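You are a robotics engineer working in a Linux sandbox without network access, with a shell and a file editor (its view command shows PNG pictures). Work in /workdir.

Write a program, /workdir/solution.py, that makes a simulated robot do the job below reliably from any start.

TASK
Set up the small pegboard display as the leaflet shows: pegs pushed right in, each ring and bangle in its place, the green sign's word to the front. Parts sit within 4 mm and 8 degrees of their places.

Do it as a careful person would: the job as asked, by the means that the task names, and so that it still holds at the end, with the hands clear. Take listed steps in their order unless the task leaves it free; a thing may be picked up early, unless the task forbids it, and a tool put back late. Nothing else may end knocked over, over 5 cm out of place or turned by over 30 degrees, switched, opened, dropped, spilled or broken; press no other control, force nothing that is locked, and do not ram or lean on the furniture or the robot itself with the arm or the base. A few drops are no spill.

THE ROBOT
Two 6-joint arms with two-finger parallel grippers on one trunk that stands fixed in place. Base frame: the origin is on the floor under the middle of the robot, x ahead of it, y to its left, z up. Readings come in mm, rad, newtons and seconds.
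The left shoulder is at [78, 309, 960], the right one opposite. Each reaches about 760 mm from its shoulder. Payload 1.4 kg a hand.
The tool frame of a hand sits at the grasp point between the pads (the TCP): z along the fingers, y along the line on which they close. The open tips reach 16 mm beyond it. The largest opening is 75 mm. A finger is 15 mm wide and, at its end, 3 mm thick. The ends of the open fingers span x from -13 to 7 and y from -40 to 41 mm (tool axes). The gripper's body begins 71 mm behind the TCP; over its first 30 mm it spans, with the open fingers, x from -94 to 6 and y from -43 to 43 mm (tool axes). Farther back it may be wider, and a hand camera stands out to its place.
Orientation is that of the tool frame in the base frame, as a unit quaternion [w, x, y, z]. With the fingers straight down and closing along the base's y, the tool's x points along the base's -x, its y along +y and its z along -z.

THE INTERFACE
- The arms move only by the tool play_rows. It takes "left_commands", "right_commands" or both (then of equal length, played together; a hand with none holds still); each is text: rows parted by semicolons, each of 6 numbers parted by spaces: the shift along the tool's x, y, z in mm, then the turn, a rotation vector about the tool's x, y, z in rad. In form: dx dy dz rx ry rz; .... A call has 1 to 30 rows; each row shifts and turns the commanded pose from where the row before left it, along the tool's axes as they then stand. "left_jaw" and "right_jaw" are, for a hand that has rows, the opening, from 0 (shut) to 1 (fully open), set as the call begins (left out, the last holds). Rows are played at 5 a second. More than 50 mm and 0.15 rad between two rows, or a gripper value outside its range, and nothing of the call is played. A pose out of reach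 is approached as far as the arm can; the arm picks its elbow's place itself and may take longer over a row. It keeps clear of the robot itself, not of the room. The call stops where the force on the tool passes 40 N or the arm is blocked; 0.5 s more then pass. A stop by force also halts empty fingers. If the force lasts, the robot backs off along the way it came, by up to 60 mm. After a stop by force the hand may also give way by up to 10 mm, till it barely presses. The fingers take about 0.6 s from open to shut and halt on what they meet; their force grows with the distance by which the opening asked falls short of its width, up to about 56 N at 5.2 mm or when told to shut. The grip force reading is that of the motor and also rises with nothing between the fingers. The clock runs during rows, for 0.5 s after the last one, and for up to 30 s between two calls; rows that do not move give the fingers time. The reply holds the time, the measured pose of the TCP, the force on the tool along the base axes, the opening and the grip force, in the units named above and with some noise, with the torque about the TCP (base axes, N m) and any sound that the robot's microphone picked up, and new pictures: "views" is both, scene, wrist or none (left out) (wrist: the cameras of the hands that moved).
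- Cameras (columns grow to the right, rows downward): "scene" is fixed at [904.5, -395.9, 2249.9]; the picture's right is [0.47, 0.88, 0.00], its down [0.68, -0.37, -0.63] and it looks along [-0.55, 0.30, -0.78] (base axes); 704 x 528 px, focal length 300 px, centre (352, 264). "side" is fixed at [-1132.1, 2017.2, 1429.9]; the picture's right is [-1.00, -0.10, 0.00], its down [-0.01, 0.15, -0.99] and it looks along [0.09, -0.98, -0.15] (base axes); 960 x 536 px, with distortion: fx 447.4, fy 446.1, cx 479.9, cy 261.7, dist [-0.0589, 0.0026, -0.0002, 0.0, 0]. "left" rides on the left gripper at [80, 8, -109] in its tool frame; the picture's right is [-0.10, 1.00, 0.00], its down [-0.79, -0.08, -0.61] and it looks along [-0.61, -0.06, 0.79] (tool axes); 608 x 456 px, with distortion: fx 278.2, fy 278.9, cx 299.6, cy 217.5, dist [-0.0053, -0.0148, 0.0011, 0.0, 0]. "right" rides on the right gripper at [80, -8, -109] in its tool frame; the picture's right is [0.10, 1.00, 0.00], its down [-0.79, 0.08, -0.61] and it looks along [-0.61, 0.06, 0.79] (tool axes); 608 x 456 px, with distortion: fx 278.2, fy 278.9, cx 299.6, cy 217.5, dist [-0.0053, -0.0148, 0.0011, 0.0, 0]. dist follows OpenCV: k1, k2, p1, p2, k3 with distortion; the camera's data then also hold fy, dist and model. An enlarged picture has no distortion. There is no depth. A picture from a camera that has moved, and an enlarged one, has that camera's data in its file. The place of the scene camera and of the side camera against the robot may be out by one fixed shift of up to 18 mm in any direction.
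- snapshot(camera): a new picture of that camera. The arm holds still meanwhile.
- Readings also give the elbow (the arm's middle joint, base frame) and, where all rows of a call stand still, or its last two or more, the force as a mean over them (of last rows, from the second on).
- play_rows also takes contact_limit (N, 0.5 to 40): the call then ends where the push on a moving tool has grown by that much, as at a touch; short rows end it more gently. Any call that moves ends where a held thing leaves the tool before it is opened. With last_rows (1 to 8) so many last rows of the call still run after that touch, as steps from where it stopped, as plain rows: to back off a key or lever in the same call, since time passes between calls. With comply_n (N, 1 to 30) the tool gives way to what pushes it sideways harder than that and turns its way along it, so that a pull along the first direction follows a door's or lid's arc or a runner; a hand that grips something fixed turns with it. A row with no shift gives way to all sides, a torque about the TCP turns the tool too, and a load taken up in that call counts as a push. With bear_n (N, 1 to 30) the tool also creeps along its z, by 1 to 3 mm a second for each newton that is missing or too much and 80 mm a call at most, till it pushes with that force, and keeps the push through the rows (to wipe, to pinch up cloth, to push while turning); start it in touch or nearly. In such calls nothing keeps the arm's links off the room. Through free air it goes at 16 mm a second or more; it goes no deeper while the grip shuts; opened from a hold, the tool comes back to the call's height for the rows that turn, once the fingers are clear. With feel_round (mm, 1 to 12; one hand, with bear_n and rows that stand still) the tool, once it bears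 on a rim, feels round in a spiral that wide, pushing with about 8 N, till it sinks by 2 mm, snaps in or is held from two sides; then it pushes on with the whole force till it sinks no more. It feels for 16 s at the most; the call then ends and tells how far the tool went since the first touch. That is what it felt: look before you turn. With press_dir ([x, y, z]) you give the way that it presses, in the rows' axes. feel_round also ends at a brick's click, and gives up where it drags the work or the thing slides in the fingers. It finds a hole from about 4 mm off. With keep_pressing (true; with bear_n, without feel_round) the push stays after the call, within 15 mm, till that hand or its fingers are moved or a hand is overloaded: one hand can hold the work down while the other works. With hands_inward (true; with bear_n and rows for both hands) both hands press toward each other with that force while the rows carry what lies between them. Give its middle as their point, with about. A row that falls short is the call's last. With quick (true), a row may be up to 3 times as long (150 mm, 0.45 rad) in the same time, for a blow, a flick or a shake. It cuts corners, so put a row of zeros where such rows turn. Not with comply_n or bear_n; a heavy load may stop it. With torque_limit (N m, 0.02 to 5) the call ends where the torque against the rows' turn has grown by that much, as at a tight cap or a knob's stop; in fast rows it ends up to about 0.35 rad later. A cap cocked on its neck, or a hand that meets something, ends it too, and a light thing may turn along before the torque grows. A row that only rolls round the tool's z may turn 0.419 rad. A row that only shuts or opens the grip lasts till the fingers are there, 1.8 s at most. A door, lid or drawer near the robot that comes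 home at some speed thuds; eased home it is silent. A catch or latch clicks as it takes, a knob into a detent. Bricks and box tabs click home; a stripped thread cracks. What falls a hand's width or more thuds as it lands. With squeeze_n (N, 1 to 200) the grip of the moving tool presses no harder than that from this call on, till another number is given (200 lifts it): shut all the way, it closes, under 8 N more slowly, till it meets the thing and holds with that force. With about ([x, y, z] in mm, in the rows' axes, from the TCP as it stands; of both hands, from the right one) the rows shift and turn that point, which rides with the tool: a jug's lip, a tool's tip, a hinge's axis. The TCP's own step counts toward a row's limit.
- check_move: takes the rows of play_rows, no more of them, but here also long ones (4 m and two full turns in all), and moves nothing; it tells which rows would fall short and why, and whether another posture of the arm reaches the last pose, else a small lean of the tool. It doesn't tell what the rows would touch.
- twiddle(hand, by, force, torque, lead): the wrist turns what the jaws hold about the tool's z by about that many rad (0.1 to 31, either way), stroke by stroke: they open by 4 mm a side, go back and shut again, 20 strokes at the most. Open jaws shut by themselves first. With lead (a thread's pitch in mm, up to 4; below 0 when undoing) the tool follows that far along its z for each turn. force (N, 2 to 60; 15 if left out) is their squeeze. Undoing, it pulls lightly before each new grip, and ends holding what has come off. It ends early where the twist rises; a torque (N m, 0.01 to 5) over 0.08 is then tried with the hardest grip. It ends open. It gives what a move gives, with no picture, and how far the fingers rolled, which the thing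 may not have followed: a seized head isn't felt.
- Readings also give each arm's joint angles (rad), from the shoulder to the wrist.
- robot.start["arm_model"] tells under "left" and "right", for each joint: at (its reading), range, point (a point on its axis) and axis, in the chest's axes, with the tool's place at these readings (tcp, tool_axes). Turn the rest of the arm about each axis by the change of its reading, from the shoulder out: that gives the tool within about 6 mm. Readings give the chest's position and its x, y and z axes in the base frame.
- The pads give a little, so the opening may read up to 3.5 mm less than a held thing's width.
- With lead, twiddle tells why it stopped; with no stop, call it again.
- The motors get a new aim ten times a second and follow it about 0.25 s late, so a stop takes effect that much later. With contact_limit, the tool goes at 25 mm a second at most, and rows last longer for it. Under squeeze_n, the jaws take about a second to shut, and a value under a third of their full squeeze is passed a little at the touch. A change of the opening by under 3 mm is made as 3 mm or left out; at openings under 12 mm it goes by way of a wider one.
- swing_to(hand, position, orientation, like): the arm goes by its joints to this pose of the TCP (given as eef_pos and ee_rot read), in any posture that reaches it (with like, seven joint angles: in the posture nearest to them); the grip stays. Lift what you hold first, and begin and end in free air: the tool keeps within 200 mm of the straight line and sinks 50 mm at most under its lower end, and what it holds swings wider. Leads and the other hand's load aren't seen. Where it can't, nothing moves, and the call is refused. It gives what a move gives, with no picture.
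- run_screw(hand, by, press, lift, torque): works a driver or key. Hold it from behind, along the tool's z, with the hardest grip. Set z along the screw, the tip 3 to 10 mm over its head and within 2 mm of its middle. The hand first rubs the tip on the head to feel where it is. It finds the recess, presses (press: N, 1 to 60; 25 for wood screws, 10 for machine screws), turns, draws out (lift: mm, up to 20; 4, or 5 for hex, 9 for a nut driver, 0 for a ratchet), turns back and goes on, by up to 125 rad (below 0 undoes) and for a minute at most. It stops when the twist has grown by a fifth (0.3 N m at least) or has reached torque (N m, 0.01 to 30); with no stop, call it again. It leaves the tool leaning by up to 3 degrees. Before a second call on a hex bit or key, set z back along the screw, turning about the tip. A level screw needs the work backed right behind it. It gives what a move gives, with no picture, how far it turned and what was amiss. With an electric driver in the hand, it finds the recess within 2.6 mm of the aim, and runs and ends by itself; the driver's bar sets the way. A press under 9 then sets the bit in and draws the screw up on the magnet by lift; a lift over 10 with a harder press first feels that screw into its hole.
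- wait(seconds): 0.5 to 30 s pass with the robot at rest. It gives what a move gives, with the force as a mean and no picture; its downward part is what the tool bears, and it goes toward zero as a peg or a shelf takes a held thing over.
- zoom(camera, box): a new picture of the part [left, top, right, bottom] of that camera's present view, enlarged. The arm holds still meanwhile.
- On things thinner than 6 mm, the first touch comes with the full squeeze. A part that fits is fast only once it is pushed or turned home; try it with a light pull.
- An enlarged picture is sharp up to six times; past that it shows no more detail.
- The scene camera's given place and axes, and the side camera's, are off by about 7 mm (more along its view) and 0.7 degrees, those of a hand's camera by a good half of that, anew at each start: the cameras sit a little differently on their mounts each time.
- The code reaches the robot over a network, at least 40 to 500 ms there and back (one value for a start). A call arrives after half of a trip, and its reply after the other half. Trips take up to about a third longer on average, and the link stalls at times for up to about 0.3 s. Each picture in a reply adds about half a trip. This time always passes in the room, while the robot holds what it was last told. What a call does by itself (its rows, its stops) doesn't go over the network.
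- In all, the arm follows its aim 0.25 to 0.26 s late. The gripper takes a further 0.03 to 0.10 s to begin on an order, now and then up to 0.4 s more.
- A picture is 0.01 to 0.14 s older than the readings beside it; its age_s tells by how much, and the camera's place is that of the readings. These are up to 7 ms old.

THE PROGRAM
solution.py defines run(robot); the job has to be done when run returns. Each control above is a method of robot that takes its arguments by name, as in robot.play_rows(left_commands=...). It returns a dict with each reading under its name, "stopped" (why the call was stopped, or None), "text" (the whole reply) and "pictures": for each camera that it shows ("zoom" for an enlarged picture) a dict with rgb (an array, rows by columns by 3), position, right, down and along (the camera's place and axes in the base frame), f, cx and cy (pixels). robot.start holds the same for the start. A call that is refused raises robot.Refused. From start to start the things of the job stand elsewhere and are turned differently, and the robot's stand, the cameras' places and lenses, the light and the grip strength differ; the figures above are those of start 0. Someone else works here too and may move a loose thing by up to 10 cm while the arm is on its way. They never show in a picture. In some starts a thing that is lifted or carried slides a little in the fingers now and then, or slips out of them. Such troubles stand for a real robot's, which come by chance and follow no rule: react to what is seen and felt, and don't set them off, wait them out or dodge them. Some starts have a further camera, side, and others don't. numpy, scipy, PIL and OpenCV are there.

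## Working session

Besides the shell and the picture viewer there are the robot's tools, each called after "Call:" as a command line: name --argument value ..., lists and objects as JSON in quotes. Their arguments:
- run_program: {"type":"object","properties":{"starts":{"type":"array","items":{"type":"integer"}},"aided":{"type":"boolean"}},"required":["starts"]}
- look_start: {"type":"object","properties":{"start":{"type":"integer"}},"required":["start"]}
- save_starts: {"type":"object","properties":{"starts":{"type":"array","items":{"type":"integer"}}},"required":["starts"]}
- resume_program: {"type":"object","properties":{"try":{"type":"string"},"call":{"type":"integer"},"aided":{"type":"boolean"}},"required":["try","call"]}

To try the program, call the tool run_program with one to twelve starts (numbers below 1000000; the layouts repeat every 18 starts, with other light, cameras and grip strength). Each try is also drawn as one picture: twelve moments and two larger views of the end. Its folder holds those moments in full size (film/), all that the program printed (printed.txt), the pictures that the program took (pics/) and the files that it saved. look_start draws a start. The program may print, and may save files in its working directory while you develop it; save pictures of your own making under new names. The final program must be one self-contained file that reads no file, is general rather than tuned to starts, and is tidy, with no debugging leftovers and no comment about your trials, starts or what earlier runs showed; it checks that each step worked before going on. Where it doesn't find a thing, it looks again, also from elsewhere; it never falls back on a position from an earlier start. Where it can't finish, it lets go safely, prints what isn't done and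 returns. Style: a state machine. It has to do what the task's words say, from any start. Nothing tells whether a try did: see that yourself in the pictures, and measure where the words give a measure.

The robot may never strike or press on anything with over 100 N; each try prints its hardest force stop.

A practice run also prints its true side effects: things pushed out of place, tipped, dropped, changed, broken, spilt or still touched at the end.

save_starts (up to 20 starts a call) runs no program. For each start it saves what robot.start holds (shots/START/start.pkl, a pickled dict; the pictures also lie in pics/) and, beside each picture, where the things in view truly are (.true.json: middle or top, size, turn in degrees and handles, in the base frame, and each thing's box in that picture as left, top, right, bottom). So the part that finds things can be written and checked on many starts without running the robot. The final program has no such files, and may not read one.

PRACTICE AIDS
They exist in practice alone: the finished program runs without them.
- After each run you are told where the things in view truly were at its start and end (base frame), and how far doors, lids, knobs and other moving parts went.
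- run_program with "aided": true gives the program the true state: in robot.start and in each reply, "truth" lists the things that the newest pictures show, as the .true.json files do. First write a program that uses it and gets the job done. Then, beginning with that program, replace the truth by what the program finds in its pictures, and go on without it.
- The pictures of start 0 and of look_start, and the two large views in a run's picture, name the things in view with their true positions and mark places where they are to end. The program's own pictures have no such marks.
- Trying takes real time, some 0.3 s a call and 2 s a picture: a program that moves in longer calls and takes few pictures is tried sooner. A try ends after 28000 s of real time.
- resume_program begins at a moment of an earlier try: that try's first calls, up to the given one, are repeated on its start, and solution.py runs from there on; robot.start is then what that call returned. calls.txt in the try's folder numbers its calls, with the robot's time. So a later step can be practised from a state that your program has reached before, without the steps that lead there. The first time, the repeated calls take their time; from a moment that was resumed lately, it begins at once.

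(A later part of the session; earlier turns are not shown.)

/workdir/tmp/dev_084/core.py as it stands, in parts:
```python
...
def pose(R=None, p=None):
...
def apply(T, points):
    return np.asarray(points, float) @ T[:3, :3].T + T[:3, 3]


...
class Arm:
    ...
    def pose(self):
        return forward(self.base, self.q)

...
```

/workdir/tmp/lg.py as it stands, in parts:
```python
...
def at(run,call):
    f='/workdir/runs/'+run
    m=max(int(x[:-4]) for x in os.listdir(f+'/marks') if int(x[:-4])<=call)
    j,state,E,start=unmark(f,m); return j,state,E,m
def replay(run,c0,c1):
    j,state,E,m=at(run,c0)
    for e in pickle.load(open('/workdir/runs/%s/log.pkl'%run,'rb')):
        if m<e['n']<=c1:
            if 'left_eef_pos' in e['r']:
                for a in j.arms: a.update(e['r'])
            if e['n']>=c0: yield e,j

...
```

Call:
run_program --starts '[222,223,224,225,227,229,232,246,262,235,239,251]'

```text
start 222: the program ran to its end; ended at 2381 s after 1362 calls; force stops 0; side effects: none; picture: runs/084_start222/film.png
truly, at the start (base frame, mm): display foot middle [491.0, 54.0, 757.0], turned -81.0 degrees; small pegboard middle [424.0, 368.0, 865.0], turned 3.0 degrees; display peg middle [219.0, 183.0, 759.0], turned -83.0 degrees; display peg middle [224.0, 145.0, 759.0], turned -83.0 degrees; display peg middle [228.0, 109.0, 759.0], turned -83.0 degrees; display peg middle [232.0, 74.0, 759.0], turned -83.0 degrees; display peg middle [236.0, 38.0, 759.0], turned -83.0 degrees; display peg middle [240.0, 2.0, 759.0], turned -83.0 degrees; ring shelf middle [233.0, 263.0, 748.0], turned 5.0 degrees; ring cone middle [466.0, -158.0, 764.0], turned -76.0 degrees; wide band ring middle [359.0, -157.0, 744.0], turned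 -113.0 degrees; ring cone middle [543.0, -197.0, 764.0], turned -69.0 degrees; wide band ring middle [427.0, -241.0, 744.0], turned 135.0 degrees; resin bangle middle [333.0, -235.0, 748.0], turned -84.0 degrees; resin bangle middle [209.0, -103.0, 748.0], turned -79.0 degrees; resin bangle middle [197.0, -209.0, 748.0], turned -94.0 degrees
truly, at the end (base frame, mm): display foot middle [491.0, 72.0, 757.0], turned -73.0 degrees; small pegboard middle [498.0, 73.0, 864.0], turned -73.0 degrees; display peg middle [442.0, 150.0, 809.0], turned -75.0 degrees; display peg middle [494.0, -21.0, 855.0], turned 108.0 degrees; display peg middle [440.0, 151.0, 945.0], turned 105.0 degrees; display peg middle [467.0, 64.0, 945.0], turned 109.0 degrees; display peg middle [493.0, -22.0, 945.0], turned 107.0 degrees; ring shelf middle [451.0, 106.0, 817.0], turned -73.0 degrees; ring cone middle [441.0, 139.0, 846.0], turned 172.0 degrees; wide band ring middle [440.0, 139.0, 856.0], turned 100.0 degrees; ring cone middle [462.0, 72.0, 846.0], turned 126.0 degrees; wide band ring middle [461.0, 72.0, 856.0], turned 173.0 degrees; resin bangle middle [491.0, -24.0, 830.0], turned -70.0 degrees; resin bangle middle [437.0, 151.0, 920.0], turned -59.0 degrees; resin bangle middle [465.0, 62.0, 920.0], turned 105.0 degrees; resin bangle middle [489.0, -21.0, 920.0], turned -65.0 degrees
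pick: the purple is not where it was
the purple is off by 3.1 mm and 2 degrees

start 223: the program ran to its end; ended at 2305 s after 1418 calls; force stops 0; side effects: none; picture: runs/084_start223/film.png
truly, at the start (base frame, mm): display foot middle [430.0, -25.0, 757.0], turned -90.0 degrees; small pegboard middle [458.0, 286.0, 865.0], turned 5.0 degrees; display peg middle [246.0, 87.0, 759.0], turned -93.0 degrees; display peg middle [244.0, 48.0, 759.0], turned -93.0 degrees; display peg middle [242.0, 12.0, 759.0], turned -93.0 degrees; display peg middle [240.0, -24.0, 759.0], turned -93.0 degrees; display peg middle [238.0, -60.0, 759.0], turned -93.0 degrees; display peg middle [236.0, -96.0, 759.0], turned -93.0 degrees; ring shelf middle [282.0, 156.0, 748.0], turned 180.0 degrees; ring cone middle [555.0, -271.0, 764.0], turned -88.0 degrees; wide band ring middle [396.0, -254.0, 744.0], turned -59.0 degrees; ring cone middle [527.0, 10.0, 764.0], turned 108.0 degrees; wide band ring middle [428.0, -355.0, 744.0], turned -54.0 degrees; resin bangle middle [310.0, -327.0, 748.0], turned -89.0 degrees; resin bangle middle [193.0, -197.0, 748.0], turned -100.0 degrees; resin bangle middle [183.0, -313.0, 748.0], turned -89.0 degrees
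truly, at the end (base frame, mm): display foot middle [500.0, -31.0, 757.0], turned -81.0 degrees; small pegboard middle [507.0, -30.0, 864.0], turned -81.0 degrees; display peg middle [462.0, 53.0, 809.0], turned 102.0 degrees; display peg middle [477.0, -36.0, 810.0], turned 105.0 degrees; display peg middle [490.0, -124.0, 855.0], turned 100.0 degrees; display peg middle [461.0, 53.0, 945.0], turned 102.0 degrees; display peg middle [475.0, -36.0, 945.0], turned 101.0 degrees; display peg middle [489.0, -124.0, 945.0], turned 99.0 degrees; ring shelf middle [465.0, 8.0, 818.0], turned -81.0 degrees; ring cone middle [472.0, -30.0, 846.0], turned 177.0 degrees; wide band ring middle [460.0, 43.0, 856.0], turned -8.0 degrees; ring cone middle [460.0, 42.0, 846.0], turned 100.0 degrees; wide band ring middle [471.0, -29.0, 856.0], turned -4.0 degrees; resin bangle middle [489.0, -124.0, 830.0], turned -83.0 degrees; resin bangle middle [456.0, 51.0, 920.0], turned 87.0 degrees; resin bangle middle [472.0, -38.0, 920.0], turned -73.0 degrees
place: the orange has shifted in the hand
pick: the teal is not where it was
the purple is off by 5.1 mm and 6 degrees

start 224: the program ran to its end; ended at 2408 s after 1576 calls; force stops 0; side effects: none; picture: runs/084_start224/film.png
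truly, at the start (base frame, mm): display foot middle [494.0, 85.0, 757.0], turned -93.0 degrees; small pegboard middle [355.0, 363.0, 866.0], turned -5.0 degrees; display peg middle [305.0, 160.0, 759.0], turned -72.0 degrees; display peg middle [317.0, 124.0, 759.0], turned -72.0 degrees; display peg middle [329.0, 90.0, 759.0], turned -72.0 degrees; display peg middle [340.0, 55.0, 759.0], turned -72.0 degrees; display peg middle [351.0, 21.0, 759.0], turned -72.0 degrees; display peg middle [363.0, -13.0, 759.0], turned -72.0 degrees; ring shelf middle [312.0, 242.0, 748.0], turned -12.0 degrees; ring cone middle [610.0, 55.0, 764.0], turned -52.0 degrees; wide band ring middle [570.0, -138.0, 744.0], turned -96.0 degrees; ring cone middle [594.0, -12.0, 764.0], turned -1.0 degrees; wide band ring middle [482.0, -111.0, 744.0], turned 74.0 degrees; resin bangle middle [360.0, -230.0, 748.0], turned -83.0 degrees; resin bangle middle [264.0, -113.0, 748.0], turned -82.0 degrees; resin bangle middle [243.0, -214.0, 748.0], turned -97.0 degrees
truly, at the end (base frame, mm): display foot middle [518.0, 98.0, 757.0], turned -66.0 degrees; small pegboard middle [524.0, 101.0, 864.0], turned -66.0 degrees; display peg middle [459.0, 171.0, 809.0], turned -71.0 degrees; display peg middle [496.0, 88.0, 809.0], turned 109.0 degrees; display peg middle [532.0, 7.0, 855.0], turned 112.0 degrees; display peg middle [458.0, 169.0, 944.0], turned -67.0 degrees; display peg middle [495.0, 87.0, 945.0], turned 113.0 degrees; display peg middle [531.0, 7.0, 945.0], turned 111.0 degrees; ring shelf middle [475.0, 128.0, 817.0], turned 114.0 degrees; ring cone middle [459.0, 162.0, 846.0], turned 36.0 degrees; ring cone middle [489.0, 96.0, 846.0], turned -167.0 degrees; resin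 bangle middle [529.0, 4.0, 830.0], turned -63.0 degrees; resin bangle middle [451.0, 167.0, 920.0], turned -66.0 degrees; resin bangle middle [492.0, 84.0, 920.0], turned 118.0 degrees; resin bangle middle [528.0, 5.0, 920.0], turned -61.0 degrees; header sign middle [523.0, 101.0, 990.0], turned -66.0 degrees
pick: the cone is not where it was
the shelf is off by 2.9 mm and 2 degrees
the teal is off by 3.0 mm and 2 degrees

start 225: the program ran to its end; ended at 2170 s after 1419 calls; force stops 0; side effects: none; picture: runs/084_start225/film.png
truly, at the start (base frame, mm): display foot middle [536.0, -17.0, 757.0], turned -95.0 degrees; small pegboard middle [534.0, 299.0, 865.0], turned 5.0 degrees; display peg middle [328.0, 57.0, 759.0], turned -102.0 degrees; display peg middle [320.0, 20.0, 759.0], turned -102.0 degrees; display peg middle [312.0, -15.0, 759.0], turned -102.0 degrees; display peg middle [304.0, -50.0, 759.0], turned -102.0 degrees; display peg middle [297.0, -86.0, 759.0], turned -102.0 degrees; display peg middle [289.0, -121.0, 759.0], turned -102.0 degrees; ring shelf middle [344.0, 153.0, 748.0], turned -24.0 degrees; ring cone middle [404.0, -136.0, 764.0], turned 142.0 degrees; wide band ring middle [622.0, -236.0, 744.0], turned -66.0 degrees; ring cone middle [648.0, -124.0, 764.0], turned 108.0 degrees; wide band ring middle [494.0, -295.0, 744.0], turned -83.0 degrees; resin bangle middle [403.0, -330.0, 748.0], turned -89.0 degrees; resin bangle middle [296.0, -217.0, 748.0], turned 108.0 degrees; resin bangle middle [298.0, -339.0, 748.0], turned -94.0 degrees
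truly, at the end (base frame, mm): display foot middle [493.0, -28.0, 757.0], turned -80.0 degrees; small pegboard middle [500.0, -27.0, 864.0], turned -80.0 degrees; display peg middle [485.0, -121.0, 854.0], turned 100.0 degrees; display peg middle [452.0, 56.0, 944.0], turned 99.0 degrees; display peg middle [468.0, -32.0, 944.0], turned 97.0 degrees; display peg middle [484.0, -122.0, 944.0], turned 100.0 degrees; ring shelf middle [458.0, 10.0, 818.0], turned 100.0 degrees; ring cone middle [465.0, -25.0, 846.0], turned 157.0 degrees; wide band ring middle [452.0, 45.0, 856.0], turned -165.0 degrees; ring cone middle [453.0, 45.0, 846.0], turned 89.0 degrees; wide band ring middle [464.0, -25.0, 856.0], turned 124.0 degrees; resin bangle middle [482.0, -123.0, 830.0], turned -78.0 degrees; resin bangle middle [449.0, 54.0, 920.0], turned -79.0 degrees; resin bangle middle [463.0, -32.0, 920.0], turned 100.0 degrees; resin bangle middle [481.0, -123.0, 920.0], turned -76.0 degrees; header sign middle [498.0, -26.0, 990.0], turned -80.0 degrees

start 227: the program ran to its end; ended at 3227 s after 1750 calls; force stops 0; side effects: none; picture: runs/084_start227/film.png
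truly, at the start (base frame, mm): display foot middle [450.0, 3.0, 757.0], turned -82.0 degrees; small pegboard middle [411.0, 299.0, 865.0], turned -1.0 degrees; display peg middle [274.0, 115.0, 759.0], turned -80.0 degrees; display peg middle [281.0, 77.0, 759.0], turned -80.0 degrees; display peg middle [287.0, 42.0, 759.0], turned -80.0 degrees; display peg middle [293.0, 6.0, 759.0], turned -80.0 degrees; display peg middle [299.0, -29.0, 759.0], turned -80.0 degrees; display peg middle [305.0, -65.0, 759.0], turned -80.0 degrees; ring shelf middle [329.0, 209.0, 748.0], turned 176.0 degrees; ring cone middle [557.0, -225.0, 764.0], turned -105.0 degrees; wide band ring middle [506.0, -228.0, 744.0], turned -66.0 degrees; ring cone middle [440.0, -259.0, 764.0], turned -94.0 degrees; wide band ring middle [421.0, -189.0, 744.0], turned -80.0 degrees; resin bangle middle [321.0, -277.0, 748.0], turned -101.0 degrees; resin bangle middle [210.0, -152.0, 748.0], turned -103.0 degrees; resin bangle middle [209.0, -289.0, 748.0], turned -86.0 degrees
truly, at the end (base frame, mm): display foot middle [480.0, 15.0, 757.0], turned -75.0 degrees; small pegboard middle [487.0, 16.0, 864.0], turned -75.0 degrees; display peg middle [434.0, 96.0, 810.0], turned -77.0 degrees; display peg middle [456.0, 9.0, 809.0], turned 119.0 degrees; display peg middle [479.0, -78.0, 855.0], turned 106.0 degrees; display peg middle [432.0, 95.0, 944.0], turned 105.0 degrees; display peg middle [456.0, 9.0, 945.0], turned 104.0 degrees; display peg middle [478.0, -78.0, 945.0], turned 103.0 degrees; ring shelf middle [442.0, 52.0, 818.0], turned -76.0 degrees; ring cone middle [433.0, 88.0, 846.0], turned 138.0 degrees; wide band ring middle [450.0, 17.0, 856.0], turned 173.0 degrees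; ring cone middle [450.0, 17.0, 846.0], turned -70.0 degrees; wide band ring middle [432.0, 88.0, 856.0], turned 151.0 degrees; resin bangle middle [477.0, -80.0, 830.0], turned -69.0 degrees; resin bangle middle [427.0, 92.0, 920.0], turned 91.0 degrees; resin bangle middle [450.0, 8.0, 920.0], turned 99.0 degrees
the orange is off by 2.8 mm and 4 degrees
the teal is off by 3.1 mm and 4 degrees

start 229: the program ran to its end; ended at 2778 s after 1491 calls; force stops 0; side effects: none; picture: runs/084_start229/film.png
truly, at the start (base frame, mm): display foot middle [545.0, 76.0, 757.0], turned -90.0 degrees; small pegboard middle [480.0, 362.0, 865.0], turned 0.0 degrees; display peg middle [341.0, 158.0, 759.0], turned -88.0 degrees; display peg middle [342.0, 120.0, 759.0], turned -88.0 degrees; display peg middle [343.0, 84.0, 759.0], turned -88.0 degrees; display peg middle [344.0, 48.0, 759.0], turned -88.0 degrees; display peg middle [345.0, 12.0, 759.0], turned -88.0 degrees; display peg middle [347.0, -24.0, 759.0], turned -88.0 degrees; ring shelf middle [388.0, 248.0, 748.0], turned 15.0 degrees; ring cone middle [648.0, 47.0, 764.0], turned -37.0 degrees; wide band ring middle [639.0, -95.0, 744.0], turned -88.0 degrees; ring cone middle [643.0, -183.0, 764.0], turned -177.0 degrees; wide band ring middle [639.0, -243.0, 744.0], turned -92.0 degrees; resin bangle middle [466.0, -233.0, 748.0], turned -92.0 degrees; resin bangle middle [348.0, -147.0, 748.0], turned -90.0 degrees; resin bangle middle [344.0, -248.0, 748.0], turned -87.0 degrees
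truly, at the end (base frame, mm): display foot middle [523.0, 90.0, 757.0], turned -68.0 degrees; small pegboard middle [530.0, 92.0, 864.0], turned -68.0 degrees; display peg middle [468.0, 165.0, 809.0], turned -71.0 degrees; display peg middle [501.0, 81.0, 810.0], turned -73.0 degrees; display peg middle [534.0, -3.0, 855.0], turned 112.0 degrees; display peg middle [467.0, 164.0, 945.0], turned -74.0 degrees; display peg middle [500.0, 80.0, 945.0], turned 110.0 degrees; display peg middle [533.0, -3.0, 945.0], turned 110.0 degrees; ring shelf middle [481.0, 122.0, 818.0], turned -68.0 degrees; ring cone middle [468.0, 156.0, 846.0], turned -121.0 degrees; ring cone middle [495.0, 89.0, 846.0], turned 56.0 degrees; resin bangle middle [532.0, -6.0, 830.0], turned -67.0 degrees; resin bangle middle [462.0, 164.0, 920.0], turned -73.0 degrees; resin bangle middle [496.0, 77.0, 920.0], turned 149.0 degrees; resin bangle middle [528.0, -3.0, 920.0], turned -84.0 degrees; header sign middle [528.0, 92.0, 990.0], turned -68.0 degrees
hand_over: the left arm was held up

start 232: the program ran to its end; ended at 2666 s after 1718 calls; force stops 0; side effects: none; picture: runs/084_start232/film.png
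truly, at the start (base frame, mm): display foot middle [652.0, 99.0, 757.0], turned -95.0 degrees; small pegboard middle [476.0, 404.0, 865.0], turned -8.0 degrees; display peg middle [431.0, 205.0, 759.0], turned -116.0 degrees; display peg middle [414.0, 171.0, 759.0], turned -116.0 degrees; display peg middle [398.0, 138.0, 759.0], turned -116.0 degrees; display peg middle [382.0, 106.0, 759.0], turned -116.0 degrees; display peg middle [366.0, 74.0, 759.0], turned -116.0 degrees; display peg middle [350.0, 42.0, 759.0], turned -116.0 degrees; ring shelf middle [455.0, 299.0, 748.0], turned 2.0 degrees; ring cone middle [538.0, 141.0, 764.0], turned 85.0 degrees; ring cone middle [679.0, -101.0, 764.0], turned -72.0 degrees; wide band ring middle [617.0, -209.0, 744.0], turned -73.0 degrees; resin bangle middle [462.0, -171.0, 748.0], turned -90.0 degrees; resin bangle middle [356.0, -77.0, 748.0], turned -70.0 degrees; resin bangle middle [368.0, -195.0, 748.0], turned -97.0 degrees; resin bangle middle [479.0, -49.0, 748.0], turned -80.0 degrees
truly, at the end (base frame, mm): display foot middle [608.0, 137.0, 757.0], turned -60.0 degrees; small pegboard middle [614.0, 140.0, 864.0], turned -60.0 degrees; display peg middle [542.0, 203.0, 809.0], turned -61.0 degrees; display peg middle [587.0, 125.0, 809.0], turned 102.0 degrees; display peg middle [631.0, 47.0, 855.0], turned 118.0 degrees; display peg middle [541.0, 201.0, 944.0], turned -60.0 degrees; display peg middle [586.0, 123.0, 945.0], turned -59.0 degrees; display peg middle [630.0, 46.0, 945.0], turned 118.0 degrees; ring shelf middle [561.0, 162.0, 817.0], turned 119.0 degrees; ring cone middle [543.0, 194.0, 846.0], turned 85.0 degrees; ring cone middle [578.0, 130.0, 846.0], turned 166.0 degrees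; resin bangle middle [627.0, 44.0, 830.0], turned -55.0 degrees; resin bangle middle [538.0, 201.0, 920.0], turned -66.0 degrees; resin bangle middle [584.0, 121.0, 920.0], turned -68.0 degrees; resin bangle middle [628.0, 43.0, 920.0], turned -54.0 degrees; header sign middle [612.0, 141.0, 990.0], turned -60.0 degrees
the orange is off by 3.6 mm and 2 degrees
the orange is off by 4.1 mm and 4 degrees

start 246: the program ran to its end; ended at 3122 s after 1589 calls; force stops 0; side effects: none; picture: runs/084_start246/film.png
truly, at the start (base frame, mm): display foot middle [670.0, 26.0, 757.0], turned 89.0 degrees; small pegboard middle [516.0, 324.0, 865.0], turned -8.0 degrees; display peg middle [347.0, 87.0, 759.0], turned -84.0 degrees; display peg middle [351.0, 49.0, 759.0], turned -84.0 degrees; display peg middle [355.0, 14.0, 759.0], turned -84.0 degrees; display peg middle [358.0, -22.0, 759.0], turned -84.0 degrees; display peg middle [362.0, -58.0, 759.0], turned -84.0 degrees; display peg middle [365.0, -94.0, 759.0], turned -84.0 degrees; ring shelf middle [325.0, 212.0, 748.0], turned -88.0 degrees; ring cone middle [567.0, -84.0, 764.0], turned -142.0 degrees; wide band ring middle [575.0, -160.0, 744.0], turned -100.0 degrees; ring cone middle [507.0, 18.0, 764.0], turned 157.0 degrees; wide band ring middle [664.0, -198.0, 744.0], turned -122.0 degrees; resin bangle middle [465.0, -290.0, 748.0], turned -90.0 degrees; resin bangle middle [346.0, -184.0, 748.0], turned -96.0 degrees; resin bangle middle [350.0, -294.0, 748.0], turned -86.0 degrees
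truly, at the end (base frame, mm): display foot middle [540.0, 86.0, 757.0], turned -59.0 degrees; small pegboard middle [546.0, 91.0, 864.0], turned -59.0 degrees; display peg middle [473.0, 152.0, 809.0], turned -42.0 degrees; display peg middle [519.0, 75.0, 809.0], turned 120.0 degrees; display peg middle [564.0, -2.0, 855.0], turned 120.0 degrees; display peg middle [472.0, 151.0, 945.0], turned 123.0 degrees; display peg middle [518.0, 75.0, 945.0], turned 120.0 degrees; display peg middle [564.0, -3.0, 945.0], turned 121.0 degrees; ring shelf middle [493.0, 112.0, 817.0], turned -60.0 degrees; ring cone middle [511.0, 80.0, 846.0], turned 56.0 degrees; ring cone middle [474.0, 144.0, 846.0], turned -49.0 degrees; resin bangle middle [560.0, -4.0, 830.0], turned 117.0 degrees; resin bangle middle [469.0, 151.0, 920.0], turned -60.0 degrees; resin bangle middle [516.0, 72.0, 920.0], turned 127.0 degrees; resin bangle middle [560.0, -4.0, 920.0], turned 97.0 degrees; header sign middle [544.0, 91.0, 990.0], turned -59.0 degrees

start 262: the program ran to its end; ended at 3487 s after 2271 calls; force stops 0; side effects: none; picture: runs/084_start262/film.png
truly, at the start (base frame, mm): display foot middle [660.0, -60.0, 757.0], turned 95.0 degrees; small pegboard middle [541.0, 263.0, 865.0], turned -12.0 degrees; display peg middle [519.0, 76.0, 759.0], turned -127.0 degrees; display peg middle [496.0, 45.0, 759.0], turned -127.0 degrees; display peg middle [474.0, 16.0, 759.0], turned -127.0 degrees; display peg middle [453.0, -13.0, 759.0], turned -127.0 degrees; display peg middle [431.0, -42.0, 759.0], turned -127.0 degrees; display peg middle [410.0, -70.0, 759.0], turned -127.0 degrees; ring shelf middle [440.0, 164.0, 748.0], turned -3.0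 degrees; ring cone middle [765.0, -251.0, 764.0], turned 91.0 degrees; wide band ring middle [545.0, -156.0, 744.0], turned -100.0 degrees; ring cone middle [478.0, -143.0, 764.0], turned -27.0 degrees; resin bangle middle [528.0, -333.0, 748.0], turned -94.0 degrees; resin bangle middle [410.0, -238.0, 748.0], turned -109.0 degrees; resin bangle middle [419.0, -344.0, 748.0], turned -85.0 degrees; resin bangle middle [525.0, -234.0, 748.0], turned -85.0 degrees
truly, at the end (base frame, mm): display foot middle [557.0, -235.0, 757.0], turned -122.0 degrees; small pegboard middle [563.0, -238.0, 864.0], turned -122.0 degrees; display peg middle [584.0, -146.0, 810.0], turned 73.0 degrees; display peg middle [536.0, -222.0, 809.0], turned -126.0 degrees; display peg middle [489.0, -298.0, 855.0], turned -107.0 degrees; display peg middle [583.0, -145.0, 945.0], turned 58.0 degrees; display peg middle [535.0, -222.0, 945.0], turned -119.0 degrees; display peg middle [488.0, -298.0, 945.0], turned 58.0 degrees; ring shelf middle [555.0, -182.0, 818.0], turned -121.0 degrees; ring cone middle [537.0, -214.0, 846.0], turned 3.0 degrees; wide band ring middle [573.0, -153.0, 856.0], turned 131.0 degrees; ring cone middle [573.0, -153.0, 846.0], turned 23.0 degrees; wide band ring middle [536.0, -214.0, 856.0], turned -1.0 degrees; resin bangle middle [486.0, -298.0, 830.0], turned -120.0 degrees; resin bangle middle [580.0, -142.0, 920.0], turned -123.0 degrees; resin bangle middle [531.0, -221.0, 920.0], turned -121.0 degrees
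pick: the teal is not where it was
pick: the cone is not where it was
pick: the ring is not where it was

start 235: the program ran to its end; ended at 2604 s after 1332 calls; force stops 0; side effects: none; picture: runs/084_start235/film.png
truly, at the start (base frame, mm): display foot middle [466.0, 83.0, 757.0], turned -92.0 degrees; small pegboard middle [473.0, 362.0, 865.0], turned -4.0 degrees; display peg middle [278.0, 168.0, 759.0], turned -79.0 degrees; display peg middle [285.0, 130.0, 759.0], turned -79.0 degrees; display peg middle [292.0, 95.0, 759.0], turned -79.0 degrees; display peg middle [299.0, 60.0, 759.0], turned -79.0 degrees; display peg middle [307.0, 24.0, 759.0], turned -79.0 degrees; display peg middle [314.0, -11.0, 759.0], turned -79.0 degrees; ring shelf middle [289.0, 294.0, 748.0], turned -79.0 degrees; ring cone middle [571.0, -87.0, 764.0], turned -59.0 degrees; wide band ring middle [435.0, -106.0, 744.0], turned -69.0 degrees; ring cone middle [520.0, -166.0, 764.0], turned -49.0 degrees; wide band ring middle [492.0, -260.0, 744.0], turned -86.0 degrees; resin bangle middle [354.0, -230.0, 748.0], turned -84.0 degrees; resin bangle middle [261.0, -125.0, 748.0], turned -88.0 degrees; resin bangle middle [245.0, -248.0, 748.0], turned -88.0 degrees
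truly, at the end (base frame, mm): display foot middle [505.0, 92.0, 757.0], turned -72.0 degrees; small pegboard middle [512.0, 94.0, 864.0], turned -72.0 degrees; display peg middle [454.0, 169.0, 809.0], turned 107.0 degrees; display peg middle [482.0, 84.0, 809.0], turned 103.0 degrees; display peg middle [510.0, -1.0, 855.0], turned 109.0 degrees; display peg middle [453.0, 169.0, 945.0], turned -74.0 degrees; display peg middle [481.0, 84.0, 945.0], turned 109.0 degrees; display peg middle [509.0, -1.0, 945.0], turned 107.0 degrees; ring shelf middle [465.0, 124.0, 817.0], turned 108.0 degrees; ring cone middle [454.0, 158.0, 846.0], turned 142.0 degrees; wide band ring middle [454.0, 158.0, 856.0], turned 176.0 degrees; ring cone middle [477.0, 89.0, 846.0], turned -154.0 degrees; wide band ring middle [476.0, 89.0, 856.0], turned -23.0 degrees; resin bangle middle [506.0, -4.0, 830.0], turned -70.0 degrees; resin bangle middle [449.0, 169.0, 920.0], turned -106.0 degrees; resin bangle middle [477.0, 85.0, 920.0], turned 107.0 degrees
the shelf is off by 3.5 mm and 3 degrees
place: the right arm does not reach

start 239: the program ran to its end; ended at 2604 s after 1723 calls; force stops 0; side effects: none; picture: runs/084_start239/film.png
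truly, at the start (base frame, mm): display foot middle [564.0, 16.0, 757.0], turned -95.0 degrees; small pegboard middle [491.0, 305.0, 865.0], turned -10.0 degrees; display peg middle [381.0, 112.0, 759.0], turned -101.0 degrees; display peg middle [374.0, 74.0, 759.0], turned -101.0 degrees; display peg middle [368.0, 39.0, 759.0], turned -101.0 degrees; display peg middle [361.0, 3.0, 759.0], turned -101.0 degrees; display peg middle [355.0, -32.0, 759.0], turned -101.0 degrees; display peg middle [348.0, -68.0, 759.0], turned -101.0 degrees; ring shelf middle [397.0, 194.0, 748.0], turned 1.0 degrees; ring cone middle [624.0, -293.0, 764.0], turned -127.0 degrees; wide band ring middle [609.0, -221.0, 744.0], turned -103.0 degrees; ring cone middle [679.0, -139.0, 764.0], turned 17.0 degrees; wide band ring middle [528.0, -191.0, 744.0], turned -154.0 degrees; resin bangle middle [479.0, -297.0, 748.0], turned -85.0 degrees; resin bangle middle [335.0, -177.0, 748.0], turned -89.0 degrees; resin bangle middle [378.0, -296.0, 748.0], turned -94.0 degrees
truly, at the end (base frame, mm): display foot middle [544.0, 22.0, 757.0], turned -73.0 degrees; small pegboard middle [551.0, 23.0, 864.0], turned -73.0 degrees; display peg middle [495.0, 100.0, 810.0], turned -77.0 degrees; display peg middle [520.0, 14.0, 809.0], turned -58.0 degrees; display peg middle [547.0, -71.0, 855.0], turned -61.0 degrees; display peg middle [493.0, 100.0, 944.0], turned 108.0 degrees; display peg middle [519.0, 15.0, 944.0], turned 105.0 degrees; display peg middle [546.0, -71.0, 944.0], turned 105.0 degrees; ring shelf middle [504.0, 56.0, 818.0], turned 107.0 degrees; ring cone middle [515.0, 21.0, 846.0], turned 72.0 degrees; ring cone middle [493.0, 92.0, 846.0], turned -124.0 degrees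; resin bangle middle [541.0, -71.0, 830.0], turned 107.0 degrees; resin bangle middle [488.0, 97.0, 920.0], turned -75.0 degrees; resin bangle middle [515.0, 15.0, 920.0], turned -75.0 degrees; resin bangle middle [542.0, -72.0, 920.0], turned 106.0 degrees; header sign middle [549.0, 23.0, 990.0], turned -73.0 degrees
hand_over: the other hand misses the shelf
the orange is off by 2.9 mm and 3 degrees
place: the sign does not straddle the board
the sign is off by 3.5 mm and 0 degrees

start 251: the program ran to its end; ended at 2600 s after 1591 calls; force stops 0; side effects: none; picture: runs/084_start251/film.png
truly, at the start (base frame, mm): display foot middle [674.0, -109.0, 757.0], turned -72.0 degrees; small pegboard middle [643.0, 222.0, 865.0], turned -9.0 degrees; display peg middle [445.0, -5.0, 759.0], turned -105.0 degrees; display peg middle [436.0, -42.0, 759.0], turned -105.0 degrees; display peg middle [427.0, -77.0, 759.0], turned -105.0 degrees; display peg middle [418.0, -112.0, 759.0], turned -105.0 degrees; display peg middle [408.0, -147.0, 759.0], turned -105.0 degrees; display peg middle [399.0, -182.0, 759.0], turned -105.0 degrees; ring shelf middle [424.0, 141.0, 748.0], turned 9.0 degrees; ring cone middle [513.0, -134.0, 764.0], turned -80.0 degrees; wide band ring middle [654.0, -309.0, 744.0], turned -120.0 degrees; ring cone middle [744.0, -327.0, 764.0], turned 175.0 degrees; wide band ring middle [699.0, -384.0, 744.0], turned -150.0 degrees; resin bangle middle [522.0, -394.0, 748.0], turned -97.0 degrees; resin bangle middle [411.0, -272.0, 748.0], turned -71.0 degrees; resin bangle middle [402.0, -394.0, 748.0], turned -87.0 degrees
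truly, at the end (base frame, mm): display foot middle [577.0, 28.0, 757.0], turned -47.0 degrees; small pegboard middle [581.0, 33.0, 864.0], turned -47.0 degrees; display peg middle [497.0, 78.0, 810.0], turned 133.0 degrees; display peg middle [559.0, 12.0, 809.0], turned 129.0 degrees; display peg middle [620.0, -53.0, 855.0], turned -33.0 degrees; display peg middle [496.0, 77.0, 945.0], turned 148.0 degrees; display peg middle [557.0, 12.0, 945.0], turned 117.0 degrees; display peg middle [619.0, -54.0, 945.0], turned 119.0 degrees; ring shelf middle [526.0, 42.0, 818.0], turned 133.0 degrees; ring cone middle [503.0, 67.0, 846.0], turned 99.0 degrees; wide band ring middle [503.0, 67.0, 856.0], turned 75.0 degrees; ring cone middle [552.0, 15.0, 846.0], turned 30.0 degrees; wide band ring middle [552.0, 15.0, 856.0], turned 63.0 degrees; resin bangle middle [618.0, -56.0, 830.0], turned -40.0 degrees; resin bangle middle [494.0, 75.0, 920.0], turned -47.0 degrees; resin bangle middle [554.0, 10.0, 920.0], turned 137.0 degrees
the ring is off by 0.4 mm and 9 degrees
the pink is off by 2.7 mm and 3 degrees
```

```bash
cd /workdir/tmp && cat > t084.txt <<'EOF'
222 F 491 72 757 -73 B 498 73 864 p 442 150 809 494 -21 855 440 151 945 467 64 945 493 -22 945 S 451 106 817 c 441 139 846 462 72 846 r 440 139 856 461 72 856 b 491 -24 830 437 151 920 465 62 920 489 -21 920
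223 F 500 -31 757 -81 B 507 -30 864 p 462 53 809 477 -36 810 490 -124 855 461 53 945 475 -36 945 489 -124 945 S 465 8 818 c 472 -30 846 460 42 846 r 460 43 856 471 -29 856 b 489 -124 830 456 51 920 472 -38 920
224 F 518 98 757 -66 B 524 101 864 p 459 171 809 496 88 809 532 7 855 458 169 944 495 87 945 531 7 945 S 475 128 817 c 459 162 846 489 96 846 b 529 4 830 451 167 920 492 84 920 528 5 920 G 523 101 990
225 F 493 -28 757 -80 B 500 -27 864 p 485 -121 854 452 56 944 468 -32 944 484 -122 944 S 458 10 818 c 465 -25 846 453 45 846 r 452 45 856 464 -25 856 b 482 -123 830 449 54 920 463 -32 920 481 -123 920 G 498 -26 990
227 F 480 15 757 -75 B 487 16 864 p 434 96 810 456 9 809 479 -78 855 432 95 944 456 9 945 478 -78 945 S 442 52 818 c 433 88 846 450 17 846 r 450 17 856 432 88 856 b 477 -80 830 427 92 920 450 8 920
229 F 523 90 757 -68 B 530 92 864 p 468 165 809 501 81 810 534 -3 855 467 164 945 500 80 945 533 -3 945 S 481 122 818 c 468 156 846 495 89 846 b 532 -6 830 462 164 920 496 77 920 528 -3 920 G 528 92 990
232 F 608 137 757 -60 B 614 140 864 p 542 203 809 587 125 809 631 47 855 541 201 944 586 123 945 630 46 945 S 561 162 817 c 543 194 846 578 130 846 b 627 44 830 538 201 920 584 121 920 628 43 920 G 612 141 990
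246 F 540 86 757 -59 B 546 91 864 p 473 152 809 519 75 809 564 -2 855 472 151 945 518 75 945 564 -3 945 S 493 112 817 c 511 80 846 474 144 846 b 560 -4 830 469 151 920 516 72 920 560 -4 920 G 544 91 990
262 F 557 -235 757 -122 B 563 -238 864 p 584 -146 810 536 -222 809 489 -298 855 583 -145 945 535 -222 945 488 -298 945 S 555 -182 818 c 537 -214 846 573 -153 846 r 573 -153 856 536 -214 856 b 486 -298 830 580 -142 920 531 -221 920
235 F 505 92 757 -72 B 512 94 864 p 454 169 809 482 84 809 510 -1 855 453 169 945 481 84 945 509 -1 945 S 465 124 817 c 454 158 846 477 89 846 r 454 158 856 476 89 856 b 506 -4 830 449 169 920 477 85 920
239 F 544 22 757 -73 B 551 23 864 p 495 100 810 520 14 809 547 -71 855 493 100 944 519 15 944 546 -71 944 S 504 56 818 c 515 21 846 493 92 846 b 541 -71 830 488 97 920 515 15 920 542 -72 920 G 549 23 990
251 F 577 28 757 -47 B 581 33 864 p 497 78 810 559 12 809 620 -53 855 496 77 945 557 12 945 619 -54 945 S 526 42 818 c 503 67 846 552 15 846 r 503 67 856 552 15 856 b 618 -56 830 494 75 920 554 10 920
EOF
python ev2.py s < t084.txt; cd ../runs; for d in 084_*; do echo "== $d"; grep -h "TROUBLE\|  ! " $d/log.txt | cut -c1-220 | head -8; grep "inspect " $d/log.txt | tail -1 | cut -c1-330; done
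```

```text
222 b2 2.9[ 0.   2.8 -0.7] b0 2.7[ 0.9  2.5 -0.7] S0 2.3[-0.4  0.4 -2.2] | S [-0.4  0.4 -2.2]
223 c1 3.9[ 0.7 -3.5 -1.7] c0 3.0[ 0.2 -2.5 -1.7] r1 2.9[ 0.  -2.3 -1.7] | S [-0.6 -0.8 -1.2]
224 b0 3.3[-3.2  0.1 -0.7] S0 2.6[ 1.2 -0.3 -2.2] b1 2.5[ 0.1 -2.4 -0.7] | S [ 1.2 -0.3 -2.2]
225 c0 3.0[ 1.6 -1.9 -1.7] r0 2.5[ 0.8 -1.7 -1.7] c1 2.3[ 1.1 -0.9 -1.7] | S [ 0.  -1.2 -1.2]
227 c0 3.3[ 1.4  2.4 -1.7] r0 3.2[ 0.6  2.7 -1.7] p1 2.9[-2.   1.2 -1.8] | S [ 0.6  1.3 -1.2]
229 b2 2.7[-0.7  2.5 -0.7] c1 2.6[ 1.6  1.2 -1.7] c0 2.6[ 1.3  1.4 -1.7] | S [ 0.4  1.  -1.2]
232 p3 2.3[-1.3 -0.7 -1.7] S0 2.3[-0.1  0.5 -2.2] p0 2.2[-1.3  0.5 -1.8] | S [-0.1  0.5 -2.2]
246 p1 2.4[-1.6  0.1 -1.8] p0 2.4[-1.6 -0.2 -1.8] c0 2.4[ 0.7  1.5 -1.7] | S [ 0.2  0.2 -2.2]
262 c0 4.1[-1.2 -3.6 -1.7] r0 4.1[-1.  -3.6 -1.7] r1 3.4[-0.2 -2.9 -1.7] | S [-1.5 -1.7 -1.2]
235 c1 3.3[ 0.5 -2.8 -1.7] r1 3.0[-0.4 -2.4 -1.7] S0 2.8[-0.4 -1.8 -2.2] | S [-0.4 -1.8 -2.2]
239 b3 3.8[-2.2  3.1 -0.7] p1 3.1[-2.5  0.5 -1.7] b1 3.1[-0.5  2.9 -0.7] | S [-0.4  0.4 -1.2]
251 r0 3.8[ 1.8 -2.8 -1.7] c0 3.7[ 1.7 -2.8 -1.7] r1 3.4[ 1.9 -2.3 -1.7] | S [ 0.9 -0.8 -1.2]
G0 6 [0.2 1.  0.5] [0.4 0.5 0. ] max 2.0
S0 12 [-0.  -0.2 -1.6] [0.7 1.  0.5] max 2.8
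b0 12 [-0.4  0.2 -0.7] [1.5 1.3 0. ] max 3.3
b1 12 [ 0.1 -0.1 -0.7] [0.9 2.  0. ] max 3.1
b2 7 [ 0.   1.  -0.7] [0.5 1.5 0. ] max 2.9
b3 12 [-0.  -0.2 -0.7] [1.4 1.3 0. ] max 3.8
c0 12 [ 0.7 -0.3 -1.7] [0.8 2.1 0. ] max 4.1
c1 12 [ 0.6 -0.7 -1.7] [0.8 1.6 0. ] max 3.9
pl 33 [-1.2  0.3 -1.2] [0.5 0.6 0.5] max 3.1
pu 36 [-0.8  0.2 -1. ] [0.3 0.8 0.4] max 2.8
r0 7 [ 0.4 -1.4 -1.7] [0.9 1.8 0. ] max 4.1
r1 7 [ 0.2 -1.2 -1.7] [0.7 1.6 0. ] max 3.4
== 084_start222
[1055]   TROUBLE the purple is not where it was ['pick', 'approach']
[1360]   inspect board 1.8/1 peg 1.9/3 peg 2.0/3 peg 1.6/3 peg 1.9/3 peg 1.7/3 peg 1.3/2 shelf 1.7/3 cone 2.2/3 cone 1.7/1 ring 0.1/1 ring 0.2/1 orange 2.5/2 teal 1.8/3 pink 2.1/3 purple 1.3/2 sign 2.4/0
== 084_start223
[946]   TROUBLE the orange has shifted in the hand ['place']
[976]   TROUBLE the teal is not where it was ['pick', 'approach']
[1416]   inspect board 1.3/1 peg 1.6/3 peg 1.3/3 peg 1.3/3 peg 1.3/3 peg 1.5/3 peg 1.3/3 shelf 1.6/3 cone 1.8/1 cone 2.3/1 ring 0.3/1 ring 0.5/2 orange 2.0/4 teal 2.0/4 pink 1.8/4 purple 2.5/3 sign 1.2/1
== 084_start224
[80]   TROUBLE the cone is not where it was ['pick', 'approach']
[1574]   inspect board 1.9/1 peg 1.8/3 peg 1.8/3 peg 1.6/3 peg 1.3/3 peg 1.6/3 peg 1.5/4 shelf 2.6/3 cone 1.7/1 cone 1.6/1 ring 0.7/2 ring 0.5/1 orange 2.9/2 teal 2.6/2 pink 0.8/2 purple 0.9/2 sign 0.7/0
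== 084_start225
[1417]   inspect board 1.5/1 peg 1.6/3 peg 1.4/2 peg 1.1/3 peg 1.3/3 peg 1.3/2 peg 1.6/2 shelf 2.4/2 cone 1.7/1 cone 1.3/0 ring 0.2/1 ring 0.1/0 orange 1.7/3 teal 2.2/2 pink 1.0/5 purple 2.0/2 sign 1.1/0
== 084_start227
[1748]   inspect board 1.0/1 peg 1.6/3 peg 1.6/3 peg 1.2/2 peg 1.4/3 peg 1.2/3 peg 1.5/2 shelf 1.7/2 cone 1.7/0 cone 1.4/0 ring 0.4/1 ring 0.4/0 orange 3.1/2 teal 1.6/2 pink 1.6/1 purple 1.5/2 sign 0.9/0
== 084_start229
[691]   ! left None left hand out of reach, approached as far as the arm can: row 7 (row 7: the arm would meet the robot's body; short by 5.0 mm and 0.0 rad)
[691]   TROUBLE the left arm was held up ['hand_over', 'park', 'withdraw', 'move']
[1489]   inspect board 1.4/1 peg 1.9/4 peg 1.3/2 peg 1.1/3 peg 1.2/3 peg 1.2/3 peg 1.7/3 shelf 2.6/2 cone 2.0/1 cone 2.0/1 ring 0.2/0 ring 0.5/1 orange 3.2/3 teal 1.4/2 pink 2.5/2 purple 3.0/2 sign 1.3/0
== 084_start232
[1713]   inspect board 1.3/1 peg 2.0/4 peg 1.4/4 peg 1.9/3 peg 1.2/3 peg 0.9/3 peg 2.1/3 shelf 3.2/3 cone 1.4/0 cone 1.2/0 ring 0.1/1 ring 0.4/2 orange 2.4/4 teal 2.8/1 pink 2.9/5 purple 2.0/3 sign 3.5/0
== 084_start235
[863]   TROUBLE the right arm does not reach ['place', 'withdraw', 'move', 'line']
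[1330]   inspect board 1.3/1 peg 1.8/4 peg 1.9/3 peg 1.4/3 peg 0.9/2 peg 1.7/3 peg 1.7/2 shelf 3.0/3 cone 2.3/4 cone 2.2/1 ring 0.1/1 ring 0.4/3 orange 2.2/2 teal 2.5/2 pink 1.9/2 purple 1.0/2 sign 2.6/1
== 084_start239
[643]   TROUBLE the other hand misses the shelf ['hand_over']
[1428]   TROUBLE the sign does not straddle the board ['place', 'centre_sign']
[1721]   inspect board 1.1/1 peg 2.0/3 peg 1.6/3 peg 1.3/3 peg 0.6/3 peg 1.4/3 peg 0.9/2 shelf 2.8/2 cone 2.2/1 cone 1.9/1 ring 0.4/2 ring 0.5/0 orange 1.9/1 teal 2.7/2 pink 2.2/3 purple 3.3/2 sign 1.3/1
== 084_start246
[1587]   inspect board 1.4/1 peg 1.9/3 peg 1.9/3 peg 1.7/3 peg 0.7/3 peg 1.8/3 peg 1.7/3 shelf 2.3/3 cone 1.7/0 cone 1.4/1 ring 0.8/3 ring 0.3/1 orange 1.6/2 teal 1.7/3 pink 1.4/3 purple 2.0/2 sign 1.8/0
== 084_start251
[208]   ! left stopped in row 18 (left hand): the arm was blocked; the commanded pose is now the measured one stopped in row 18 (left hand): the arm was blocked; the commanded pose is now the measured one
[1589]   inspect board 2.0/1 peg 1.7/3 peg 1.9/2 peg 1.2/3 peg 1.4/3 peg 1.9/3 peg 1.5/3 shelf 2.0/1 cone 2.5/1 cone 2.0/1 ring 0.4/1 ring 0.2/1 orange 0.9/3 teal 1.7/2 pink 0.9/3 purple 1.3/2 sign 0.4/1
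== 084_start262
[80]   TROUBLE the teal is not where it was ['pick', 'approach']
[459]   ! right stopped in row 12 (right hand): the held thing left the tool; the commanded pose is now the measured one stopped in row 12 (right hand): the held thing left the tool; the commanded pose is now the measure
[1352]   TROUBLE the cone is not where it was ['pick', 'approach']
[1516]   TROUBLE the ring is not where it was ['pick', 'approach']
[2269]   inspect board 1.5/1 peg 1.4/2 peg 1.4/3 peg 1.7/2 peg 1.2/2 peg 1.2/2 peg 1.0/3 shelf 2.1/2 cone 2.8/1 cone 2.2/0 ring 0.3/2 ring 0.1/1 orange 1.9/2 teal 2.2/1 pink 2.6/4 purple 2.7/2 sign 1.6/1
```

```bash
cd /workdir/tmp && cat > t400.py <<'EOF'
"cone shoves: heading used, offsets before and after (board frame; own measure)"
from lg import *
np.set_printoptions(precision=1,suppress=True,linewidth=200)
for run in sys.argv[1:]:
    f='/workdir/runs/'+run; lines=open(f+'/log.txt').read().split('\n')
    marks=[(int(l[1:l.index(']')]),l.split()[1:3]) for l in lines if l.startswith('[') and not l[l.index(']')+2:].startswith(' ')]
    td=[k for k,(n,w) in enumerate(marks) if w==['TIDY','cone'] or (w[0]=='TIDY' and k+1<len(marks) and marks[k+1][1]==['CHOOSE','cone'])]
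    if not td: continue
    def offs(n):
        j,_,_,_=at(run,n); B=inv(j.bench.board.pose)
        return j,[(B@j.bench.shelf.pose-SHELF_PLACE)[:2,3]]+[(B@c.pose-SHELF_PLACE@r)[:2,3] for c,r in zip(j.bench.all('cone'),RECESSES)]
    j,a=offs(marks[td[0]][0]); out=[]
    for k in td:
        n0,n1=marks[k][0],marks[k+1][0]; best=None
        for e,j in replay(run,n0,n1):
            for arm in j.arms:
                for i,c in enumerate(j.bench.all('cone')):
                    P_=inv(j.bench.board.pose@SHELF_PLACE@RECESSES[i])@arm.pose; tip=apply(P_,(0,0,16)); d=np.linalg.norm(tip-[-10,0,-15])
                    if best is None or d<best[0]: best=(d,arm.name[0],i,tip,np.degrees(np.arctan2(P_[1,2],P_[0,2])),np.degrees(np.arccos(-P_[2,2])),abs(P_[2,1])>.3)
        out.append('%s%d h%.0f p%.0f %s tip%s'%(best[1],best[2],best[4],best[5],'R' if best[6] else '0',best[3]))
    j,b=offs(marks[-1][0])
    print(run[-3:],'before',*a,'|',' ; '.join(out),'| after',*b)
EOF
export OMP_NUM_THREADS=1; python t400.py $(cd ../runs; ls -d 084_* 083_* | grep -v "228\|256") 2>&1 | cut -c1-250
```

```text
217 before [0.9 0.3] [-0.9  0.1] [-1.  -0.8] | l0 h-1 p53 R tip[-13.    1.2 -20.2] ; l1 h-1 p53 R tip[-12.9  -0.4 -19.1] | after [0.8 0.8] [0.2 0.8] [-0.2  0.8]
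218 before [ 0.8 -0. ] [0.1 0.1] [0.8 0.1] | l0 h1 p53 R tip[-10.4   0.9 -17.4] ; l1 h-0 p53 R tip[-11.8  -2.8 -17. ] | after [1.5 0.2] [1.7 2.1] [2.5 0.5]
219 before [ 0.1 -0.7] [-2.  -1.7] [-0.6 -0.9] | l0 h1 p52 R tip[-13.1  -2.  -19.5] ; l1 h0 p52 R tip[-12.7   0.2 -19.6] | after [ 0.8 -1.1] [ 1.2 -1.7] [ 1.2 -1.3]
221 before [ 0.3 -0.5] [-0.9 -0.5] [-2.1 -0.7] | l0 h-0 p53 R tip[-13.3  -1.2 -19.6] ; l1 h-1 p53 R tip[-13.2   0.3 -20. ] | after [1.4 0.4] [ 1.6 -0.1] [ 1.4 -1. ]
230 before [0.8 1.2] [1.  0.5] [-0.7  1.4] | l0 h-0 p52 R tip[-11.5  -0.7 -19.1] ; l1 h-2 p53 R tip[-12.   -6.8 -16.4] | after [1.8 1.2] [2.1 0.6] [3.1 2.7]
231 before [ 0.5 -1.1] [ 0.9 -2.4] [ 0.5 -2.6] | l0 h-1 p53 R tip[-13.5  -2.  -20.9] ; l1 h-0 p53 R tip[-13.1  -1.6 -19.1] | after [ 1.  -0.5] [ 1.2 -1.8] [ 0.8 -1.8]
233 before [-1.3 -0.1] [-2.  -0.1] [-1.8 -0.1] | r0 h-0 p52 R tip[-12.    2.2 -20.4] ; r1 h-1 p52 R tip[-14.3   0.  -20.6] | after [0.9 0.7] [0.8 0.7] [0.5 0.7]
234 before [-0.8 -1.3] [-3.2 -2.4] [-2.1 -0.5] | l0 h1 p52 R tip[-14.4  -0.7 -18.5] ; l1 h0 p53 R tip[-12.8   2.4 -19.9] | after [-0.4 -1.1] [ 0.1 -1.8] [ 0.3 -0.5]
238 before [-0.9  0.2] [-1.5  0.3] [-1.   0.3] | l0 h1 p53 R tip[-11.2   1.3 -19.7] ; l1 h0 p53 R tip[-12.9   1.  -18.7] | after [1.3 0.8] [1.8 2.4] [2.1 1. ]
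244 before [-0.5  1.5] [-1.9  1.9] [-1.   2.9] | r0 h0 p53 R tip[-13.2   1.9 -21.2] ; r1 h-1 p53 R tip[-12.   -0.2 -19.7] | after [1.2 0.8] [0.8 0.8] [1.2 0.8]
222 before [-0.2 -0.5] [-2.2 -1.8] [-2.1 -0.3] | l0 h0 p52 R tip[-12.6  -1.4 -21. ] ; l1 h-1 p53 R tip[-11.8  -2.3 -18.7] | after [0.1 0.2] [-0.2 -1.5] [0.2 0.2]
223 before [-0.5 -0.7] [-1.4 -1.4] [-1.7 -1.9] | l0 h0 p52 R tip[-11.7  -1.6 -19.8] ; l1 h-1 p52 R tip[-13.3  -1.1 -17.8] | after [ 0.7 -0.4] [ 1.  -1.3] [ 0.8 -1.9]
224 before [1.  0.1] [1.2 0.8] [ 0.3 -1. ] | l0 h-0 p53 R tip[-11.3  -2.4 -19.4] ; l1 h-1 p53 R tip[-12.5  -1.9 -19. ] | after [1.5 0.2] [1.6 1.3] [1.7 0.3]
225 before [-0.2 -0.9] [-0.4 -0.9] [-0.6 -0.9] | l0 h0 p53 R tip[-10.   -2.2 -17.3] ; l1 h-1 p52 R tip[-12.8  -0.5 -18.9] | after [ 1.4 -0.7] [ 2.  -1.4] [ 1.5 -0.6]
227 before [-2.1 -1.1] [-2.9 -1. ] [-2.7 -1. ] | l0 h0 p52 R tip[-10.7   2.9 -20.5] ; l1 h-1 p53 R tip[-12.4   0.6 -20.5] | after [0.6 1. ] [1.1 1.8] [0.4 1.2]
229 before [0.4 1.3] [0.3 1.3] [0.2 1.3] | l0 h1 p53 R tip[-12.7   3.  -17.7] ; l1 h0 p52 R tip[-11.8  -0.  -18.6] | after [1.3 1.2] [1.8 1.4] [2.2 1.7]
232 before [-0.4  1.1] [-1.7  1.3] [-1.3  0.9] | l0 h-0 p53 R tip[-11.8  -1.5 -18.9] ; l1 h-2 p53 R tip[-14.6  -0.9 -18.9] | after [1.2 1.5] [1.4 1.4] [0.6 1.5]
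235 before [ 1.4 -0.8] [ 0.9 -0.8] [ 0.8 -0.8] | l0 h0 p53 R tip[-13.6  -1.1 -19. ] ; l1 h-1 p53 R tip[-11.   -3.9 -17.4] | after [ 1.8 -1.1] [ 2.1 -2.2] [ 1.8 -2.7]
239 before [-1.   0.2] [-2.5  1.7] [-3.1 -0.1] | l0 h-2 p53 R tip[-12.   -0.1 -18.5] ; l1 h-2 p53 R tip[-13.6  -2.6 -17.6] | after [1.5 0.2] [2.2 2. ] [ 1.8 -0.7]
246 before [-0.5  0.3] [-2.5  0.6] [-0.2 -0.4] | l0 h0 p53 R tip[-12.    1.5 -18.9] ; l1 h-0 p53 R tip[-14.2   2.2 -20.1] | after [0.6 0.9] [1.1 1.1] [-0.6 -0.4]
251 before [-0.2 -1.2] [-1.9 -3.1] [-0.8 -2.5] | r0 h0 p52 R tip[-13.5  -0.5 -23.2] ; r1 h-0 p53 R tip[-13.9  -0.1 -20.8] | after [ 0.5 -0.9] [ 1.4 -2.9] [ 0.8 -2.4]
262 before [ 0.3 -1.5] [-0.2 -1.5] [-0.  -1.5] | r0 h1 p52 R tip[-13.9  -1.7 -20.1] ; r1 h0 p52 R tip[-11.8  -4.4 -19.3] | after [ 0.3 -0.9] [ 1.  -2.8] [ 1.9 -1.9]
```

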